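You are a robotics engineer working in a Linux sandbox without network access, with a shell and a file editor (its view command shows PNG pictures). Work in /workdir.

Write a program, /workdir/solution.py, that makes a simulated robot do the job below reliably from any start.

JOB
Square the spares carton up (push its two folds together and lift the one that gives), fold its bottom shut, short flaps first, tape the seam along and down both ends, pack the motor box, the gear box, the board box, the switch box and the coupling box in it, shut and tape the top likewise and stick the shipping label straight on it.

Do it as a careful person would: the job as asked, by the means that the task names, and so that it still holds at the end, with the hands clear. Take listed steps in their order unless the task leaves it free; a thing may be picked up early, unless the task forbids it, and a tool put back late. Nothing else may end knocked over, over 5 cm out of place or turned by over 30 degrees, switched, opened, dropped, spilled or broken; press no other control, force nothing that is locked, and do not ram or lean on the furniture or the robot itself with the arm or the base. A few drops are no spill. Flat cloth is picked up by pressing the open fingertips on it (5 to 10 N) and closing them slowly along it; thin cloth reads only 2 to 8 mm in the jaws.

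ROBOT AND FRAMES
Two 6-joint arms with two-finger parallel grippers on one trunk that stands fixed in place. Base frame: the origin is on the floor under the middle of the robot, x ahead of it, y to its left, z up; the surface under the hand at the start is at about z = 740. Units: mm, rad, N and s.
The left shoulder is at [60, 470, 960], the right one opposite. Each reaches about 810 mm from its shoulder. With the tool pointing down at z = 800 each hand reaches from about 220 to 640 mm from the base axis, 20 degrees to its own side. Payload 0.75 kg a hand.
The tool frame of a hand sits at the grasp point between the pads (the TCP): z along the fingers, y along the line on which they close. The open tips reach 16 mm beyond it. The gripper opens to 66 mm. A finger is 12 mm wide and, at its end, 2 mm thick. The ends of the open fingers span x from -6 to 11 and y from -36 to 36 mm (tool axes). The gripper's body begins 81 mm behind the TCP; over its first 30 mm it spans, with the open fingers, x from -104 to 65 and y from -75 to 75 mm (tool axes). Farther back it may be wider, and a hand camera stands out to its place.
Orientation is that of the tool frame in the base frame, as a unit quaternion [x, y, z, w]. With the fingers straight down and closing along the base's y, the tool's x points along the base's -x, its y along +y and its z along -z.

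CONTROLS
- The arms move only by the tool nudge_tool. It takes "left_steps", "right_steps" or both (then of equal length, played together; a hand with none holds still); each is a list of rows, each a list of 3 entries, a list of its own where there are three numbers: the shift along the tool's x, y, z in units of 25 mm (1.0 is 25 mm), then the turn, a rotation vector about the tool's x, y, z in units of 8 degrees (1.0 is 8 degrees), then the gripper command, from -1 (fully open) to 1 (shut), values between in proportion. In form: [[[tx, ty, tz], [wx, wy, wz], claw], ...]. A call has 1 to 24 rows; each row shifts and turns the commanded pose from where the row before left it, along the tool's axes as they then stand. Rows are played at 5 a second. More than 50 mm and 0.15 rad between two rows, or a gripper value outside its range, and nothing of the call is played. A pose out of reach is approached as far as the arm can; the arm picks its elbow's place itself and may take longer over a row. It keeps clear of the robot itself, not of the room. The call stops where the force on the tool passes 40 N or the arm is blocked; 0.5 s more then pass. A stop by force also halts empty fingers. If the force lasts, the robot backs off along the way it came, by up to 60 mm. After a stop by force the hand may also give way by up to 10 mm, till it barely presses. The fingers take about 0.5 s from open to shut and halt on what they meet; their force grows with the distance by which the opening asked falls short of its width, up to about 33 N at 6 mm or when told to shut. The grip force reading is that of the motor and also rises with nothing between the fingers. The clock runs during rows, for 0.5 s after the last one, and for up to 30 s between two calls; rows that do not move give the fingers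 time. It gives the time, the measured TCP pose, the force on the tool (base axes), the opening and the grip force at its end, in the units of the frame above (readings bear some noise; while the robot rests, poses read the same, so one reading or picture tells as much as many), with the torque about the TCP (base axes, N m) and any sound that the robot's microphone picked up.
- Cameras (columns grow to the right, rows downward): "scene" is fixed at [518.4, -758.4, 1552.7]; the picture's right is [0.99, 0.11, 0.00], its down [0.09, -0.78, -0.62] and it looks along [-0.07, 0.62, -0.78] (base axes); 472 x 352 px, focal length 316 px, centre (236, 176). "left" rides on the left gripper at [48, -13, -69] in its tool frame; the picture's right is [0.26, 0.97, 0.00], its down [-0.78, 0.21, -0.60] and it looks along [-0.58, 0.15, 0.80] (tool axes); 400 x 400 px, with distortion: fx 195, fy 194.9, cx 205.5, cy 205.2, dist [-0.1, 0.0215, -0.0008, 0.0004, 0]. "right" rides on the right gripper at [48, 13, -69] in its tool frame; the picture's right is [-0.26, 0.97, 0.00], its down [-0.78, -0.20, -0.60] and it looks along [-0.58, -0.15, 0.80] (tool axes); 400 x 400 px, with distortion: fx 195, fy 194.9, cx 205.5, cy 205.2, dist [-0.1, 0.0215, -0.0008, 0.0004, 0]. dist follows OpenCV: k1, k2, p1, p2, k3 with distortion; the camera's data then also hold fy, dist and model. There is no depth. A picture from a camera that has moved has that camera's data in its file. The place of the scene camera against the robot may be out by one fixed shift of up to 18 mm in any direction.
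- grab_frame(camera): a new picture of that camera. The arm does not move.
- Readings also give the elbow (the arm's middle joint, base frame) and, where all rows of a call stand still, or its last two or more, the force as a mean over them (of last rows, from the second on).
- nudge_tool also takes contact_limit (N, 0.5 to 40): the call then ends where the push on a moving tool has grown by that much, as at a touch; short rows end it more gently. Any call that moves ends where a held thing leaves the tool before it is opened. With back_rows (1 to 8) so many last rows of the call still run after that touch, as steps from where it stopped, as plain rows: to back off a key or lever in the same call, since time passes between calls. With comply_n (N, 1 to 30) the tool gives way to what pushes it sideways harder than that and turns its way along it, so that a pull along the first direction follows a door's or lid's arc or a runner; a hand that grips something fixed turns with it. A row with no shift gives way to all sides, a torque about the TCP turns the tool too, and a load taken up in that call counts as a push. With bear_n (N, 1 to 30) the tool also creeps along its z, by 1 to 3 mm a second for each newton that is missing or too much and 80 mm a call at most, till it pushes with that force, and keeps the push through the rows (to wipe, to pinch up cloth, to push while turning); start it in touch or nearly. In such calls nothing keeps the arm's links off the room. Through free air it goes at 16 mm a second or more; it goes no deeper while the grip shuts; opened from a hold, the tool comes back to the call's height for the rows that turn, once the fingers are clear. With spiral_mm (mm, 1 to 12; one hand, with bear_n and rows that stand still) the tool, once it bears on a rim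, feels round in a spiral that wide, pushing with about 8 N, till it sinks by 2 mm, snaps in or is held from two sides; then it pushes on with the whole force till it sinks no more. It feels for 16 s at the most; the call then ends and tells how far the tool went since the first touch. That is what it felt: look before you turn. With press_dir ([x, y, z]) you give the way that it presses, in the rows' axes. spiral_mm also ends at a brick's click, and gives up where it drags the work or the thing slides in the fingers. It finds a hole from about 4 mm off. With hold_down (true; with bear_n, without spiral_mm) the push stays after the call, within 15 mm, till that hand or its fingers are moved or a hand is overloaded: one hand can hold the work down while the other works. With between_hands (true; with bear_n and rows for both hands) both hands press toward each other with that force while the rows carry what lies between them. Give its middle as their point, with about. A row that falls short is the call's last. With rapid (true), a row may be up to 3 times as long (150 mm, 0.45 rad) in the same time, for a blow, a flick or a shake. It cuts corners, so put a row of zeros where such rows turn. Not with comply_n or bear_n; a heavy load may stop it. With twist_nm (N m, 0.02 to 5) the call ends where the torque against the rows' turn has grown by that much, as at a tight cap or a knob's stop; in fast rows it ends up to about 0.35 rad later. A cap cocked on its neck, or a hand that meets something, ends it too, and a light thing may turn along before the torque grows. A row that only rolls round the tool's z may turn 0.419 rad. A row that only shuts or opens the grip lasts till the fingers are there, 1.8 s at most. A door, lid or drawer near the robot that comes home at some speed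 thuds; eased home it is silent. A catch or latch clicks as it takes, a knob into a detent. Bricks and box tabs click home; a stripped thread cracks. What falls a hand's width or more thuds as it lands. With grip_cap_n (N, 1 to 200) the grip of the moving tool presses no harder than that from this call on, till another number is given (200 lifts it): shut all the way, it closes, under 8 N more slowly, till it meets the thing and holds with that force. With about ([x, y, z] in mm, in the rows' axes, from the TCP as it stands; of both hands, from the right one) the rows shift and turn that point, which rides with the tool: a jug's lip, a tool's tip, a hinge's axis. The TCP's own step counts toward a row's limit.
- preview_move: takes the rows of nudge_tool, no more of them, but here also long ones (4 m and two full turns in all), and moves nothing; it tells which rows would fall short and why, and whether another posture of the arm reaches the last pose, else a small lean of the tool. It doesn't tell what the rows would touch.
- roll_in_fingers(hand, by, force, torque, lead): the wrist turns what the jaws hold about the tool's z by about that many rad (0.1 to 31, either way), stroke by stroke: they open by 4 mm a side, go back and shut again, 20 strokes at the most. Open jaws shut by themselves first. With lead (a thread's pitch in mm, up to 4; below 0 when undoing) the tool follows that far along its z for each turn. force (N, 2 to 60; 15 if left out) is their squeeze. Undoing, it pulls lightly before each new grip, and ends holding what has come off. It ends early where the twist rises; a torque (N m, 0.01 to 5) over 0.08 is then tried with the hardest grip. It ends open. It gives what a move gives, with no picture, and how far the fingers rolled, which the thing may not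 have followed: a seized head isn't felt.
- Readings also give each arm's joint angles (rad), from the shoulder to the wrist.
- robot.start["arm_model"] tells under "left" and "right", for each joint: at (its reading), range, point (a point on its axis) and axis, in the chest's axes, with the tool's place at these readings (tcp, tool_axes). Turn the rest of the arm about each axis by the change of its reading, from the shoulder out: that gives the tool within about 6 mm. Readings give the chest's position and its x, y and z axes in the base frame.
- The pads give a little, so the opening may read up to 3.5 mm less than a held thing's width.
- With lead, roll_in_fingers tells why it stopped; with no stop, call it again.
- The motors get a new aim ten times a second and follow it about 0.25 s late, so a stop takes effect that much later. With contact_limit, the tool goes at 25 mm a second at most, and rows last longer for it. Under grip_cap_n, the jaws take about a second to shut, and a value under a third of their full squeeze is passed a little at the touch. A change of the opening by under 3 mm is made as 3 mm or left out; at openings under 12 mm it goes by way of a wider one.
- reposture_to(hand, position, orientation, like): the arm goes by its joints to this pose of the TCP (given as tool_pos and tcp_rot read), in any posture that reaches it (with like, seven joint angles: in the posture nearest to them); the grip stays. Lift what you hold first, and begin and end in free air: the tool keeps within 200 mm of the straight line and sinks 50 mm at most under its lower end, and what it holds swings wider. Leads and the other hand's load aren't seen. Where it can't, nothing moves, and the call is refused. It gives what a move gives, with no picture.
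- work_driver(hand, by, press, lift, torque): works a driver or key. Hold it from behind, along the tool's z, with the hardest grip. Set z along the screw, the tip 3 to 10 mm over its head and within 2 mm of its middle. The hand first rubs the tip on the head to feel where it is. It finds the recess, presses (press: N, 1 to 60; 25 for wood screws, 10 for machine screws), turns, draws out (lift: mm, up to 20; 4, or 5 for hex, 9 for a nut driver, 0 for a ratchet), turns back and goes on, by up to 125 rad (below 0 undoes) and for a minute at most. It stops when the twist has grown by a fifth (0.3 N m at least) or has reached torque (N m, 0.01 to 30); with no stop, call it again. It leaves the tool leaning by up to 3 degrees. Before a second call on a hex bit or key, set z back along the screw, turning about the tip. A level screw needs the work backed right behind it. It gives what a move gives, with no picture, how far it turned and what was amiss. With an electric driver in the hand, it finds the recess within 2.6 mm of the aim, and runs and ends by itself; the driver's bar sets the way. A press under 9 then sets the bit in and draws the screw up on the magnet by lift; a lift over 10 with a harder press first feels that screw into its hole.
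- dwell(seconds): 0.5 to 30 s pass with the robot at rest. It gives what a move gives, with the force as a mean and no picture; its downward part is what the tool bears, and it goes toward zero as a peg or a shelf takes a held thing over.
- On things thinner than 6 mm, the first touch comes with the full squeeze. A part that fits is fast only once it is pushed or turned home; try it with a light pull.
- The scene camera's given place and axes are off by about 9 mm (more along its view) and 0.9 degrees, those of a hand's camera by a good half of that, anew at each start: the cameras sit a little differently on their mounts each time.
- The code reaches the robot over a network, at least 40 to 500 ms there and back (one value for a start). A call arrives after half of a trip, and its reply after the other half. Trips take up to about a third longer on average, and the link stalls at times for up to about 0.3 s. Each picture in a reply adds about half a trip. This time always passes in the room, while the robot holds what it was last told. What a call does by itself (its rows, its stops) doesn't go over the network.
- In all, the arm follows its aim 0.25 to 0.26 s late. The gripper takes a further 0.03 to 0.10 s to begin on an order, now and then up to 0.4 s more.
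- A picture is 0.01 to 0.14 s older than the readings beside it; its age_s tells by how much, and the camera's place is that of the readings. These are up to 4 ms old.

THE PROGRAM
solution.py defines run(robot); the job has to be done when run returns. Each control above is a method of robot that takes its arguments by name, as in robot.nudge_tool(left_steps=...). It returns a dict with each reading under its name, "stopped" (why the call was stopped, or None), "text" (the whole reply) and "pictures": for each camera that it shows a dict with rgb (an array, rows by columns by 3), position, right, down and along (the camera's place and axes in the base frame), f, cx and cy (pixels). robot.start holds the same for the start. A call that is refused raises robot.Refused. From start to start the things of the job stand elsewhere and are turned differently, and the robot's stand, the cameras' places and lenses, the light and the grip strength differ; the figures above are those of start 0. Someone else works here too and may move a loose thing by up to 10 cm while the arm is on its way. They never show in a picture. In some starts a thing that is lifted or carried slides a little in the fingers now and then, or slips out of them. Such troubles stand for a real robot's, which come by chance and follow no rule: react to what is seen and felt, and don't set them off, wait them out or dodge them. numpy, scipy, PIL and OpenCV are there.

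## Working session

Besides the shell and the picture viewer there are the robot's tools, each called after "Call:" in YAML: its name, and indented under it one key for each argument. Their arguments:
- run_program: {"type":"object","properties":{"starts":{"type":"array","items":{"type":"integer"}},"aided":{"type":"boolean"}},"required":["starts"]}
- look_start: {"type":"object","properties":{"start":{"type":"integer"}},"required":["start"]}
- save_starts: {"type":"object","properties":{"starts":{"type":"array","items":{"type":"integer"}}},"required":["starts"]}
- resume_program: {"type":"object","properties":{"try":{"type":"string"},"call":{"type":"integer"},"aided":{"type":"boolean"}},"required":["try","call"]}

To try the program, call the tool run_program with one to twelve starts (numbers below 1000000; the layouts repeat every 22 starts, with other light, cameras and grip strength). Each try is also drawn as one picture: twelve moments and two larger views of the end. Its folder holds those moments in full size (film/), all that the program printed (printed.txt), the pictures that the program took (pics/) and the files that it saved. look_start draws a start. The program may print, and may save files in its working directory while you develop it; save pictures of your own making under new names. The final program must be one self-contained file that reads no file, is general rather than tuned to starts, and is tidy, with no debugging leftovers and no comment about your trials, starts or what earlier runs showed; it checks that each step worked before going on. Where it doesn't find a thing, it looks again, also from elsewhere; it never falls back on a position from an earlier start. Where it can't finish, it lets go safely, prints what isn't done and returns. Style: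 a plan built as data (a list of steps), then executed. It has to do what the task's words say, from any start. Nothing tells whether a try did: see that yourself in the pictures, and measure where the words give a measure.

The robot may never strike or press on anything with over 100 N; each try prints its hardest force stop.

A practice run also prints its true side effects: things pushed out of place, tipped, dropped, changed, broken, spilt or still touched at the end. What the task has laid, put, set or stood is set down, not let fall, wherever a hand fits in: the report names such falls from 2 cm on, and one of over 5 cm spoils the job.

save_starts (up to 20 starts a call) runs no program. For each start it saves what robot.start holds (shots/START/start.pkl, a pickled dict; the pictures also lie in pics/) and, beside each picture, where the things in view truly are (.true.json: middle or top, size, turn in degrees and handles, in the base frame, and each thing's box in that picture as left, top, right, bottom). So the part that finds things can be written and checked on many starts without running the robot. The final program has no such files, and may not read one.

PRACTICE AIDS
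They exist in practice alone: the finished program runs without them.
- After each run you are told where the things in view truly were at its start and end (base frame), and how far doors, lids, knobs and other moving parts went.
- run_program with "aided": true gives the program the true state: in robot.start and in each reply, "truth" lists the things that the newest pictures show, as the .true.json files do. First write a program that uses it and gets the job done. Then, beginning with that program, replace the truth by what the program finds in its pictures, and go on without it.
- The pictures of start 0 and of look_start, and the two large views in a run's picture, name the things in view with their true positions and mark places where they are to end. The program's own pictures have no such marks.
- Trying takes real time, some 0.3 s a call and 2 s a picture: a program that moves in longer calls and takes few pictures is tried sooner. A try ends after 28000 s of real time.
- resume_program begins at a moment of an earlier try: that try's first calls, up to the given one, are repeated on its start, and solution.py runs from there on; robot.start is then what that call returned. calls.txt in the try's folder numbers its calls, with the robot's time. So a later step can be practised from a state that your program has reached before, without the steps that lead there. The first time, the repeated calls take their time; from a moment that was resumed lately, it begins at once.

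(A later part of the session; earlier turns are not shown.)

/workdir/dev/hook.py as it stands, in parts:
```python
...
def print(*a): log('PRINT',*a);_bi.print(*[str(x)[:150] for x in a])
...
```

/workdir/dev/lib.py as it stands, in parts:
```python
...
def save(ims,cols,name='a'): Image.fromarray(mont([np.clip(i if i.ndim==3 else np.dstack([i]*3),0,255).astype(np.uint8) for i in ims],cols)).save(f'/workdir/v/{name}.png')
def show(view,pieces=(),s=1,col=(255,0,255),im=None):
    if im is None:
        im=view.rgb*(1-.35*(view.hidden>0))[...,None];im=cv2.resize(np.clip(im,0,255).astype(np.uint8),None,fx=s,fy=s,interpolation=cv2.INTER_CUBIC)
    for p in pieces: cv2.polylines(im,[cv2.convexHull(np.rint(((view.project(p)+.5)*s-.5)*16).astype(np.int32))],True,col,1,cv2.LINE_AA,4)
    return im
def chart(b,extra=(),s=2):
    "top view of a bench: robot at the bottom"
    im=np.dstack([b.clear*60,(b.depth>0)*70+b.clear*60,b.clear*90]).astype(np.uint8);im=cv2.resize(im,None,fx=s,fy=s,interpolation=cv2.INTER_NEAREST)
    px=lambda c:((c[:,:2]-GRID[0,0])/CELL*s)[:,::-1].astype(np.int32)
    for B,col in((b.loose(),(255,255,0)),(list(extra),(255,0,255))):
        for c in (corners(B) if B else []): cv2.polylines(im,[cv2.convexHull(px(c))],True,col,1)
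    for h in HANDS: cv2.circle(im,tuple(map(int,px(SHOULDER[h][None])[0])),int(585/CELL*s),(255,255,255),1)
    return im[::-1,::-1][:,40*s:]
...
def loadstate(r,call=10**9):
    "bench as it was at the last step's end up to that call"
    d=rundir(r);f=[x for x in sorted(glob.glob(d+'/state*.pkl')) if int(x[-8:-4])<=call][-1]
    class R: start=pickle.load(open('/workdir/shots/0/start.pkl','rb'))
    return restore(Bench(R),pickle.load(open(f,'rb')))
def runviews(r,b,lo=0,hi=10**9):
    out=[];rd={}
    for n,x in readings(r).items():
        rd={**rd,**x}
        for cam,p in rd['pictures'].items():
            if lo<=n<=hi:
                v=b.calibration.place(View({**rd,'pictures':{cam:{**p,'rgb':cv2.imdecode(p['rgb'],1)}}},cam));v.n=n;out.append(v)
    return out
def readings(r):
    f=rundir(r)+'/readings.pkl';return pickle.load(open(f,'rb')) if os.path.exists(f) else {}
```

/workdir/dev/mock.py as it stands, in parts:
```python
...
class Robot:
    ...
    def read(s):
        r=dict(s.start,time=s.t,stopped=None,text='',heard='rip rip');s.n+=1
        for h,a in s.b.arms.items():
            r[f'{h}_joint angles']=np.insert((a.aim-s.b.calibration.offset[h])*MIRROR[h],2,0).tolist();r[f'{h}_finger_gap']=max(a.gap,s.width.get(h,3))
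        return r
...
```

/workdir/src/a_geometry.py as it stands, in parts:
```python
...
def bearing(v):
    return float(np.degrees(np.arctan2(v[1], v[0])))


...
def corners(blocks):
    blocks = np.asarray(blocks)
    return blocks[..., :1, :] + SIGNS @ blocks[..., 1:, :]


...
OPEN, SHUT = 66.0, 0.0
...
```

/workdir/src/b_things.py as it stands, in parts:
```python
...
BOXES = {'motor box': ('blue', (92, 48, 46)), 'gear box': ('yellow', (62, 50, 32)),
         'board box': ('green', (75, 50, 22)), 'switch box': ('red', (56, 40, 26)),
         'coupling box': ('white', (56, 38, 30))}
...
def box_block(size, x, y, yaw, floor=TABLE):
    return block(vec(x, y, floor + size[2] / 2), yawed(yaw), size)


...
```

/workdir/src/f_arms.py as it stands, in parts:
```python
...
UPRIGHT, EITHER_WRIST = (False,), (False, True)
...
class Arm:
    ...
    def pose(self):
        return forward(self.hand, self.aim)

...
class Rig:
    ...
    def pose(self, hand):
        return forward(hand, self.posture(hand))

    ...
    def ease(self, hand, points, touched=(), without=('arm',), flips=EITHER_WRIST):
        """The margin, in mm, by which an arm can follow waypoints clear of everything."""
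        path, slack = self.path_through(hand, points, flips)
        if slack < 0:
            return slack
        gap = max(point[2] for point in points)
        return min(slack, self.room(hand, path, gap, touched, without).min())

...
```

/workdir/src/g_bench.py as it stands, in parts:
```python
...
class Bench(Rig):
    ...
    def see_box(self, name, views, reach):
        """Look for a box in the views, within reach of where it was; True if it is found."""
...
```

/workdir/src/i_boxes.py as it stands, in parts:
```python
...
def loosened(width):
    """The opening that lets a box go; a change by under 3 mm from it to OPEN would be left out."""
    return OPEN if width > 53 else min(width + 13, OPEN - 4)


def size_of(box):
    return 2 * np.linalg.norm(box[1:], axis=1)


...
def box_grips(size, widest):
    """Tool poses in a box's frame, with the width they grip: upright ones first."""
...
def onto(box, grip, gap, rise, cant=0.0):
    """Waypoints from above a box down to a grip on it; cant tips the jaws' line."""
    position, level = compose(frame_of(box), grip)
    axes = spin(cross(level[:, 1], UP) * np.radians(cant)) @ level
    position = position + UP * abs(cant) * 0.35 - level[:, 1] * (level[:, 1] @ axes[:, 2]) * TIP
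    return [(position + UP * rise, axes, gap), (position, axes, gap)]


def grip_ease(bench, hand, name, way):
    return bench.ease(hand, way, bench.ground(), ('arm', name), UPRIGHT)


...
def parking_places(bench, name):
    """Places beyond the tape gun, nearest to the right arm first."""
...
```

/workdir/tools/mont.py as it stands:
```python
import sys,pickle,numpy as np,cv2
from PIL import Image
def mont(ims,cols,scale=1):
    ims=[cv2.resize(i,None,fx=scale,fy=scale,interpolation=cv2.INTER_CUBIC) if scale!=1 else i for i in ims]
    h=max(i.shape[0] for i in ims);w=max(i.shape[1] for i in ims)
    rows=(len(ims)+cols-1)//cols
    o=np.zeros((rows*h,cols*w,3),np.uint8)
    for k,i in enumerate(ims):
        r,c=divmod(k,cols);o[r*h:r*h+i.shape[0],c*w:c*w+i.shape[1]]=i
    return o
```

```bash
cd /workdir && cat > /tmp/b2.py <<'E'
exec(open('/workdir/dev/lib.py').read())
ims=[]
for run,name,lo,hi,st in (('105_start18','gear box',60,116,10**9),('105_start16','coupling box',200,224,45),('105_start10','coupling box',100,176,45)):
    b=loadstate(run,st);R=readings(run);k=0
    for v in runviews(run,b,lo,hi):
        T=[t for t in R[v.n].get('truth') or [] if t['name']==name]
        if v.camera=='scene' or not T or v.pose[0][2]>960: continue
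        t=T[0];true=box_block(BOXES[name][1],*t['centre'][:2],t['yaw'])
        b.things={'table':b.things['table'],'carton':b.things['carton'],name:[true]}
        ok=b.see_box(name,[v],60);f=b.things[name][0]
        print(run,v.n,v.camera,v.pose[0],ok,f[0]-true[0],round((bearing(f[1])-t['yaw']+90)%180-90),size_of(f))
        k+=1
        if k<5: ims.append(show(v,[corners(f)] if ok else [])[40:440,40:440])
save(ims,4)
E
python /tmp/b2.py; sed -n '/^def box_sight/,/^def find_box/p' src/e_survey.py
```

```text
105_start18 65 right [406.1  83.6 914.7] True [ 6.4 -7.3 15. ] -1 [50. 32. 62.]
105_start18 71 right [408.3  76.6 930. ] True [ 0.2 -2.2  0. ] -1 [62. 50. 32.]
105_start18 76 right [403.9  81.6 912.8] True [ 0.8 -2.7  0. ] -1 [62. 50. 32.]
105_start18 78 right [402.7  81.4 905.4] True [ 4.2 -7.2 15. ] -1 [50. 32. 62.]
105_start18 84 right [407.8  78.5 932.2] True [-0.2 -2.1  0. ] -1 [62. 50. 32.]
105_start18 89 right [404.9  79.7 913.5] True [ 5.2 -7.6 15. ] 0 [50. 32. 62.]
105_start18 95 right [408.   76.  932.7] True [ 0.1 -1.7  0. ] -1 [62. 50. 32.]
105_start18 100 right [401.9  83.3 912.3] True [ 0.3 -2.   0. ] -1 [62. 50. 32.]
105_start18 102 right [402.5  82.1 904.5] True [ 4.8 -7.1 15. ] -1 [50. 32. 62.]
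105_start18 108 right [408.7  79.3 935.1] True [ 0.4 -1.5  0. ] -1 [62. 50. 32.]
105_start18 113 right [402.2  83.7 915.3] True [-0.5 -2.1  0. ] -1 [62. 50. 32.]
105_start18 115 right [402.   83.8 908. ] True [ 4.5 -6.1 15. ] -1 [50. 32. 62.]
105_start16 201 left [541.9  48.8 835.8] True [ 7.8 -1.9  0. ] -1 [56. 38. 30.]
105_start16 203 left [545.6  51.8 826.9] True [-6.3  2.6  4. ] 0 [56. 30. 38.]
105_start16 207 left [597.5  37.  912.9] True [ 4.4 -1.6  0. ] 0 [56. 38. 30.]
105_start16 211 left [538.8  49.  834.4] True [ 6.6 -2.2  0. ] -1 [56. 38. 30.]
105_start16 213 left [544.   51.9 826.5] True [-7.1  2.4  4. ] 0 [56. 30. 38.]
105_start16 217 left [596.2  38.1 913.3] True [ 5.8 -1.6  0. ] 0 [56. 38. 30.]
105_start16 221 left [540.6  49.5 835.4] True [ 7.5 -2.   0. ] -1 [56. 38. 30.]
105_start16 223 left [543.8  50.6 825.6] True [ 5.3 -1.9  0. ] 0 [56. 38. 30.]
105_start10 105 left [496.6 -16.3 909. ] False [0. 0. 0.] 0 [56. 38. 30.]
105_start10 115 left [491.2 -12.  909. ] False [0. 0. 0.] 0 [56. 38. 30.]
105_start10 124 left [491.9 -12.1 908.6] False [0. 0. 0.] 0 [56. 38. 30.]
105_start10 133 left [491.6 -12.5 908. ] False [0. 0. 0.] 0 [56. 38. 30.]
105_start10 142 left [492.4 -12.6 908.4] False [0. 0. 0.] 0 [56. 38. 30.]
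105_start10 151 left [492.7 -13.6 910.8] True [0.4 5.6 4. ] 1 [56. 30. 38.]
105_start10 153 left [505.2  -8.7 904.9] False [0. 0. 0.] 0 [56. 38. 30.]
105_start10 162 left [492.7 -12.2 909.7] True [0.2 5.6 4. ] 1 [56. 30. 38.]
105_start10 164 left [503.7  -9.7 905.6] False [0. 0. 0.] 0 [56. 38. 30.]
105_start10 173 left [490.9 -11.6 909.9] True [0.2 6.4 4. ] 1 [56. 30. 38.]
105_start10 175 left [503.5  -9.  905.9] True [-2.8 -0.4  4. ] 1 [56. 30. 38.]
def box_sight(view, colour):
    other = np.max([view.colour(name) for name in ('table', 'card', 'blue', 'yellow', 'green', 'red')
                    if name != colour], axis=0)
    inside = np.maximum(view.colour(colour), view.colour('pale') * (1 - other))
    inside = cv2.morphologyEx(inside, cv2.MORPH_CLOSE, np.ones((5, 5)))
    return Sight(view, inside, 1 - inside)


def find_box(name, views, allowed, any_way_up=False):
```

View /workdir/v/a.png

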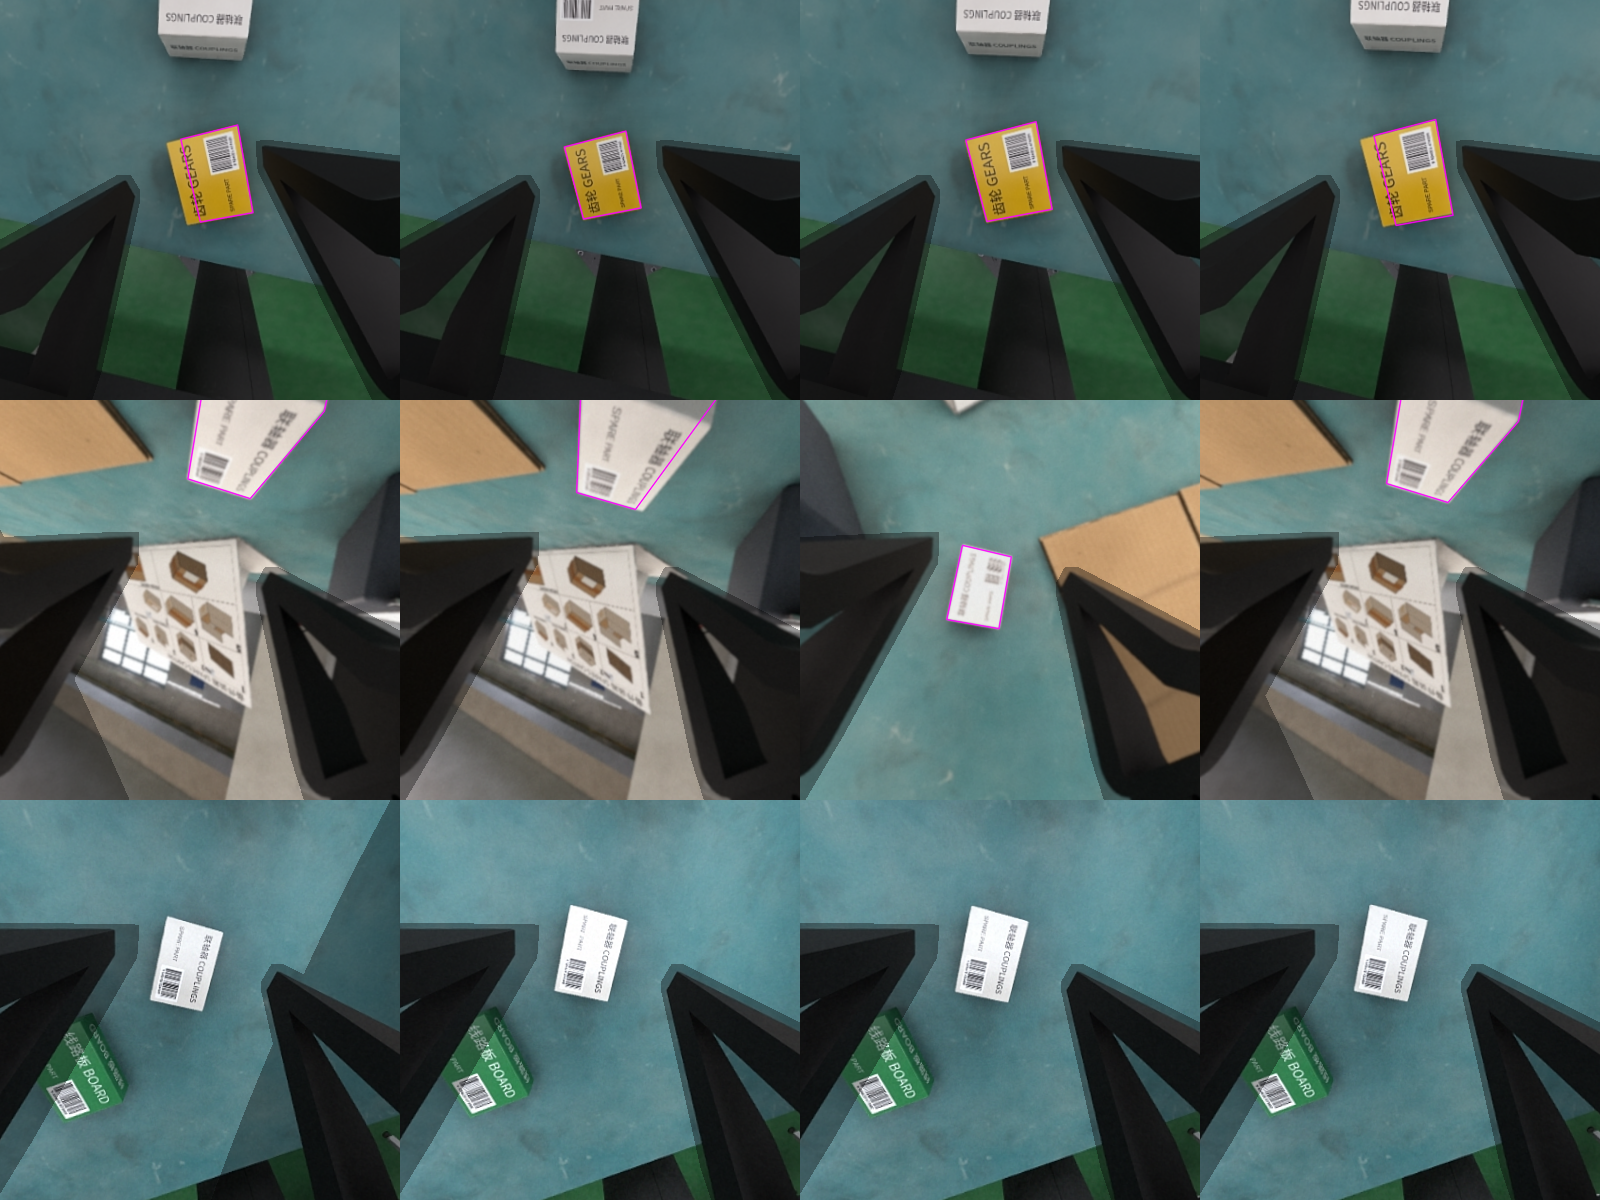

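```bash
cd /workdir && cat > /tmp/b3.py <<'E'
exec(open('/workdir/dev/lib.py').read())
b=loadstate('105_start16')
for n in BOXES: print(n,b.things[n][0][0],size_of(b.things[n][0]))
print('gun',b.gun)
n='coupling box';P=parking_places(b,n);print(len(P),[p[0][:2] for p in P[::16]])
box=b.things[n][0]
for g,w in box_grips(size_of(box),53):
    e=grip_ease(b,'right',n,onto(box,g,OPEN,70))
    if e>-10: print(g[1][:,2],w,round(e,1),[round(b.ease('right',onto(p,g,loosened(w),60),('table',),('arm',n),UPRIGHT)) for p in P[:8]])
save([chart(b,P[::4],3)],1)
E
python /tmp/b3.py; cat src/n_packing.py src/y_site.py
```

```text
motor box [ 420. -690.  763.] [92. 48. 46.]
gear box [ 540. -690.  756.] [62. 50. 32.]
board box [ 420. -795.  751.] [75. 50. 22.]
switch box [ 615. -825.  753.] [56. 40. 26.]
coupling box [419.6  15.9 755. ] [56. 38. 30.]
gun [ 575.9 -544.4   10.9]
160 [array([ 720., -675.]), array([ 765., -675.]), array([ 780., -675.]), array([ 795., -660.]), array([ 810., -645.]), array([ 795., -720.]), array([ 810., -690.]), array([ 840., -570.]), array([ 840., -600.]), array([ 825., -690.])]
[ 0.2 -0.  -1. ] 38.0 33.0 [-52, -1097, -95, -95, -66, -149, -109, -109]
[ 0.4 -0.  -0.9] 38.0 52.5 [-42, -174, -97, -97, -41, -188, -112, -112]
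[ 0.6 -0.  -0.8] 38.0 37.2 [10, -203, -101, -101, -9, -218, -115, -115]


# ----------------------------------------------------------- steps: packing

STACK_PLACES, PACKING_HEIGHT = (48.0, -48.0), 215.0


def lower_stack(bench, name):
    """The stack to put a box on, so that both stay as low as can be when all are in."""
    waiting = [name] + [other for other in BOXES if other in bench.things and other != name]
    heights = vec(*(size_of(bench.things[other][0])[2] for other in waiting))
    return min(itertools.product((0, 1), repeat=len(waiting)), key=lambda stacks: round(max(
        bench.stacks[stack] + heights[np.equal(stacks, stack)].sum() for stack in (0, 1))))[0]


def stack_places(carton, size, stack, height):
    """A box on a stack of that height, turned in each of four ways."""
    return [box_block(size, *carton.at(STACK_PLACES[stack], 0, 0)[:2], carton.yaw + more,
                      TABLE + 2 * BOARD + height) for more in (0, 180, 90, 270)]


def enter_carton(bench, hand, name, carry):
    """Line the hand up with the opening, which is barely wider, and go in between the flaps."""
    before = bench.carton
    see_standing(bench, (), views=[bench.look(hand, 2)])
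    turned = bench.carton.axes @ before.axes.T
    carry.place = np.vstack([bench.carton.centre + turned @ (carry.place[0] - before.centre),
                             carry.place[1:] @ turned.T])
    above, down = onto(carry.place, carry.grip, SHUT, carry.rise)
    rim = bench.carton.at(0, 0, FLAP)[2] - down[0][2]
    bench.move(hand, [above, shifted(down, UP * (rim - 48))], 18)
    bench.settle(hand)
    bench.move(hand, [shifted(down, UP * (rim - 94))], 7)
    if bench.lag(hand)[2] > 8:
        bench.move(hand, [above], 18)
        raise Failed('the hand caught on a flap')


def pack_box(bench, name):
    stack, size = lower_stack(bench, name), size_of(bench.things[name][0])
    places = stack_places(bench.carton, size, stack, bench.stacks[stack])
    carry = plan_carry(bench, 'right', name, places, GRIP_STYLES,
                       PACKING_HEIGHT - bench.stacks[stack], 3, ('table', 'carton'))
    if not carry:
        drag_box(bench, name, ['right'])
        raise Failed(f'the {name} had to be dragged into reach first')
    carry_box(bench, 'right', name, carry, (bring_box, enter_carton, set_box_down))
    bench.stacks[stack] += size[2]
    del bench.things[name]


# ------------------------------------------------ steps: choosing the site

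def site_jobs(bench, carton):
    """The work at a site, the likeliest to fail first: hand, waypoints and what they may touch."""
    site = (*carton.centre[:2], carton.yaw)
    yield 'right', gun_way(carton, GUN_CARRIED, TAPING), ('table', 'gun')
    yield 'left', left_closing_way(carton), ('table',)
    yield 'right', right_closing_way(carton.opened(90 if carton.shut_below else 54)), ('table',)
    yield 'right', front_flap_way(carton), ('table',)
    for hand, way in flaring_ways(carton.opened(90 if carton.shut_below else 52), site).items():
        yield hand, way, ()
    if not carton.shut_below:
        yield 'right', bracing_way(carton), ()
        yield 'right', [drawn_back(front_flap_grip(carton), 60, OPEN), front_flap_grip(carton)], ()
    for hand, way in turning_ways(bench.carton if carton.shut_below else carton, site).items():
        yield hand, way if carton.shut_below else way[:4], ('table',)


def site_ease(bench, carton, floor):
    """The margin by which the carton can be worked on where it stands; floor cuts it short."""
    obstacles, skewed = bench.loose(['carton']) + [PLATFORM], 90 if carton.shut_below else 52
    ease = min(cell_value(bench.depth, corners(carton.blocks()[:4]).reshape(-1, 3)).min() + 38,
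               room_between(carton.blocks(), obstacles) - 15,
               room_between(carton.opened(skewed).blocks(), obstacles))
    for hand, way, ignored in site_jobs(bench, carton):
        if ease <= floor:
            break
        if 'gun' in ignored:
            hold_gun(bench.arms[hand], GUN_CARRIED)
        ease = min(ease, bench.ease(hand, way, (), ('arm', 'carton', *ignored),
                                    UPRIGHT if 'gun' in ignored else EITHER_WRIST))
        bench.arms[hand].hold(NOTHING)
    return ease


def label_ease(bench, carton, pinches, ease, floor):
    """What is left of a site's margin when the label has to be put on there too."""
    trial = copy.copy(bench)
    trial.things = dict(bench.things)
    trial.put_carton(replace(carton, upper=(90,) * 4))
    for margin, worth in ((15, np.inf), (9, 14), (4, 8)):
        if min(ease, worth) > floor and plan_label(trial, pinches, margin):
            return min(ease, worth)
    return ease - 40


def choose_site(bench, shut_below):
    """Find the place for the standing carton with the most room and reach for all the work."""
    best, site, pinches = -150.0, vec(450, -190, 120), label_pinches(bench)
    for scale in np.linspace(1, 0.1, 400):
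        other = site + bench.random.normal(size=3) * scale * (40, 40, 10)
        carton = flared(Carton.standing(*other, shut_below=shut_below))
        ease = site_ease(bench, carton, best)
        if shut_below and ease > max(best, 0):
            ease = max(label_ease(bench, carton, pinches, ease, best), ease / 100)
        if ease > best:
            best, site = ease, other
    if best < -5:
        raise Failed('no room to stand the carton')
    bench.site = site
```

View /workdir/v/a.png

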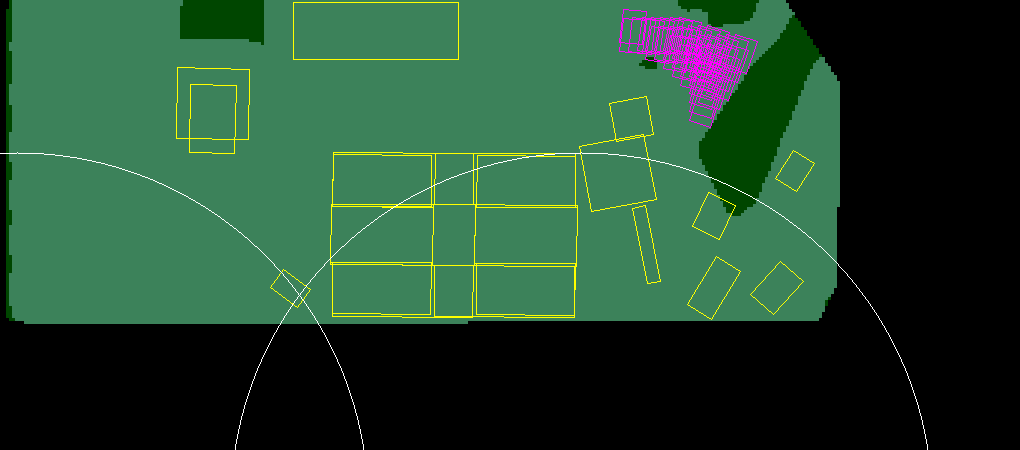

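```bash
cd /workdir && cat src/h_prepare.py; sed -n '1,/^def box_sight/p' src/e_survey.py; cat > /tmp/b4.py <<'E'
exec(open('/workdir/dev/lib.py').read())
b=loadstate('105_start16',45)
V=runviews('105_start16',b,33,45)
save([cv2.resize(show(v),(400,400)) for v in V],4)
E
python /tmp/b4.py
```

```text
# ------------------------------------------------------ steps: preparation

def varied_postures(bench, hand, target, count):
    """Postures that all show the target to the hand's camera, yet differ in every joint."""
    toward, choices = bearing(SHOULDER[hand] - target), []
    for attempt in range(3000):
        if len(choices) > 80:
            break
        yaw, dip, distance, roll = bench.random.uniform((-75, 35, 290, -2.2),
                                                        (75, 80, 480 + attempt / 10, 2.2))
        point = looking(hand, target + heading(toward + yaw, -dip) * distance, target, roll)
        path, slack = bench.path_through(hand, [point], [bench.random.random() < 0.4])
        if slack > 30 and bench.room(hand, path, OPEN).min() > 35:
            choices.append(path[0])
    if not choices:
        raise Failed(f'the {hand} camera cannot get near the carton')
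    chosen = [bench.arms[hand].aim]
    for _ in range(count):
        def merit(q):
            differences = np.abs(np.array(chosen) - q) * vec(2, 1, 1, 1, 1.5, 0.8)
            novelty = np.linalg.norm(differences[1:], axis=1).min(initial=1.8)
            return novelty - 0.5 * np.abs(q - chosen[-1]).max()
        chosen.append(max(choices, key=merit))
    return chosen[1:]


def calibrate(bench):
    """Learn the errors of the joints and cameras from several views of the flat carton."""
    for hand in HANDS:
        bench.rest(hand)
    try:
        flat = find_flat_carton([bench.look('scene')])
    except Failed:
        flat = find_flat_carton([bench.peek(vec(450, -330, TABLE), 350), bench.look('scene')])
        bench.rest('right')
    bench.put_carton(Carton.lying(*flat, FLAT_OPENING))
    views = []
    for hand in HANDS:
        for q in varied_postures(bench, hand, bench.carton.centre, 5):
            bench.travel(hand, q, OPEN)
            views.append(bench.look(hand))
        bench.rest(hand)
    views.append(bench.look('scene'))
    if norm((find_flat_carton(views[-1:]) - flat) * (1, 1, 3)) > 8:
        raise Failed('the carton was moved meanwhile')
    calibration = copy.copy(bench.calibration)
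    flat = calibration.solve(views, flat)
    for hand, arm in bench.arms.items():
        arm.aim = arm.aim + calibration.offset[hand] - bench.calibration.offset[hand]
    bench.calibration = calibration
    bench.put_carton(Carton.lying(*flat, FLAT_OPENING))


def survey(bench):
    """Find the table's edges, the tape gun, the label and the boxes."""
    y, views = bench.carton.centre[1], [bench.look('scene')]
    targets = {'right': [(450, y - 560), (520, y - 250)], 'left': [(560, y + 250), (480, 170)]}
    for spread in (0, 90):
        for hand, places in targets.items():
            for place in places:
                target = vec(*(place + bench.random.uniform(-spread, spread, 2)), TABLE)
                views.append(bench.peek(target, hand=hand))
            bench.rest(hand)
        missing = take_stock(bench, views)
        if not missing:
            del bench.things['unseen']
            return
    raise Failed('not found: ' + ', '.join(missing))


def take_stock(bench, views):
    """Enter what the views show into the bench; gives the names of what they do not show."""
    for name in ('gun', 'feeder', *BOXES):
        bench.things.pop(name, None)
    bare = top_view(views, 'table', 0)
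    bench.depth = table_depth(bare)
    bench.things['leaflet'] = find_leaflet(views, bare, bench.depth)
    gun = find_gun(views, bench.depth > 0)
    if gun is not None:
        bench.put_gun(gun)
        bench.gun_home = gun
    label = find_label(views, (bench.depth > 10) & ~cells_near(bench.loose(), 0))
    if label is not None:
        bench.put_label(label)
    for name in BOXES:
        bench.see_box(name, views, 0)
    bench.clear = (bench.depth > 0) & ((smooth(bare, 30) > 0.5) | cells_near(bench.loose(), 45))
    return [name for name in ('gun', 'feeder', *BOXES) if name not in bench.things]


# ------------------------------------------------------------------ survey

CELL = 5.0
GRID = np.stack(np.meshgrid(np.arange(150, 900, CELL), np.arange(-1200, 700, CELL),
                            indexing='ij'), axis=-1)


def top_view(views, colour, height):
    """Map of how much a colour is seen at each GRID cell, at a height over the table."""
    total, weight = np.zeros(GRID.shape[:2]), np.full(GRID.shape[:2], 0.02)
    for view in views:
        rays = vec(*GRID[0, 0], TABLE + height) - view.pose[0]
        lens = np.array([[view.focal, 0, view.middle[0]], [0, view.focal, view.middle[1]],
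                         [0, 0, 1]])
        warp = lens @ view.pose[1].T @ np.column_stack([(0, CELL, 0), (CELL, 0, 0), rays])
        shown, seen = (cv2.warpPerspective(image.astype(np.float32), warp, GRID.shape[1::-1],
                                           flags=cv2.INTER_LINEAR | cv2.WARP_INVERSE_MAP)
                       for image in (view.hidden == 0, view.colour(colour)))
        x, y = GRID[:, :1, 0] - view.pose[0][0], GRID[:1, :, 1] - view.pose[0][1]
        distance = np.sqrt(x * x + y * y + rays[2] ** 2)
        ahead = view.pose[1][0, 2] * x + view.pose[1][1, 2] * y + view.pose[1][2, 2] * rays[2] > 0
        trust = np.maximum(-rays[2] / distance - 0.25, 0) * 500 / distance * (shown > 0.99) * ahead
        total += trust * seen
        weight += trust
    return total / weight


def smooth(chart, width):
    return cv2.GaussianBlur(chart, (0, 0), width / CELL / 3)


def peak(chart):
    index = np.unravel_index(chart.argmax(), chart.shape)
    return GRID[index], chart[index]


def cells_near(blocks, distance):
    """Mask of the cells within a distance of the blocks' footprints."""
    mask = np.ones(GRID.shape[:2], np.uint8)
    for points in corners(blocks):
        cells = np.rint((points[:, :2] - GRID[0, 0]) / CELL).astype(np.int32)
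        cv2.fillConvexPoly(mask, cv2.convexHull(cells[:, ::-1].copy()), 0)
    return cv2.distanceTransform(mask, cv2.DIST_L2, 5) * CELL <= distance


def cell_value(chart, points):
    index = (np.asarray(points)[..., :2] - GRID[0, 0]) / CELL
    return map_coordinates(chart, np.moveaxis(np.atleast_2d(index), -1, 0), float, 1)


def largest_patch(mask):
    _, labels, stats, _ = cv2.connectedComponentsWithStats(mask.astype(np.uint8))
    return labels == 1 + stats[1:, cv2.CC_STAT_AREA].argmax() if mask.any() else mask


def table_depth(bare):
    """How far each cell lies inside the table's edge (below 0: outside it)."""
    patch = cv2.morphologyEx((bare > 0.55).astype(np.uint8), cv2.MORPH_OPEN, np.ones((8, 8)))
    if patch.sum() * CELL ** 2 < 1e5:
        raise Failed('the table is not in view')
    top = np.zeros(patch.shape, np.uint8)
    cv2.fillConvexPoly(top, cv2.convexHull(cv2.findNonZero(patch)), 1)
    return (cv2.distanceTransform(top, cv2.DIST_L2, 5)
            - cv2.distanceTransform(1 - top, cv2.DIST_L2, 5)) * CELL


def best_views(views, point, count):
    """The views that show a point unhidden, from nearest and from most steeply above."""
    def merit(view):
        ray = view.pose[0] - point
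        around = view.project(point + 35 * np.array([heading(a) for a in range(0, 360, 45)]))
        shown = (view.sample(view.hidden, around, 1) == 0).mean()
        return shown ** 3 * view.focal * ray[2] / (ray @ ray)
    return [view for view in sorted(views, key=merit, reverse=True)[:count] if merit(view) > 0.03]


def find_flat_carton(views):
    patch = largest_patch((top_view(views, 'card', 10) > 0.5) & (GRID[..., 0] < 720))
    if patch.sum() * CELL ** 2 < 2e4:
        raise Failed('no flat carton in view')
    guess = np.r_[GRID[patch].mean(0) + (0, WIDTH / 2), 90]
    match = locate(flat_carton, guess, (45, 45, 18), [Sight.of(view, 'card') for view in views])
    if not match.good(0.4, 40):
        raise Failed('the flat carton does not show clearly')
    return match.values


def find_gun(views, allowed):
    """The lying tape gun's x, y and yaw, or None."""
    red = top_view(views, 'red', 50) * allowed
    ring = smooth(top_view(views, 'tape', 50), 130)
    hub, strength = peak(smooth(red, 60) * ring)
    views = best_views(views, vec(*hub, TABLE + 50), 2)
    if strength < 0.03 or not views:
        return None
    yaw = max(range(0, 360, 5), key=lambda a: cell_value(
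        red, [hub - heading(a + 10)[:2] * r for r in range(80, 190, 10)]).sum())
    guess = np.r_[hub - (yawed(yaw) @ ROLL)[:2], yaw]
    return locate_in_any(lambda v: gun_red_parts(gun_lying(*v)), guess, (10, 10, 6),
                         [Sight.of(view, 'red') for view in views], 0.5, 30)


def find_label(views, allowed):
    """The label's x, y and yaw on its feeder, or None."""
    dark = top_view(views, 'dark', 65) * allowed
    centre, strength = peak(smooth(top_view(views, 'white', FEEDER_SIZE[2]) * allowed, 70)
                            * smooth(dark, 150))
    views = best_views(views, vec(*centre, TABLE + FEEDER_SIZE[2]), 2)
    if strength < 0.03 or not views:
        return None
    return locate_in_any(lambda v: [corners(label_block(*v))], np.r_[centre, 0], (12, 12, 20),
                         [Sight.of(view, 'white') for view in views], 0.5, 22)


def find_leaflet(views, bare, depth):
    """A block round the leaflet that stands at the back of the table, in a list."""
    white = (smooth(top_view(views, 'white', 0), 90) > 0.3) & (bare < 0.15)
    white &= (GRID[..., 0] > 550) & (depth > 100).any(0)
    patch = largest_patch(cv2.morphologyEx(white.astype(np.uint8), cv2.MORPH_OPEN, np.ones((9, 9))))
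    if patch.sum() * CELL ** 2 < 1.5e4:
        return []
    centre, size, angle = cv2.minAreaRect(GRID[patch].astype(np.float32))
    return [box_block(size + (270,), *centre, angle)]


def box_sight(view, colour):
```

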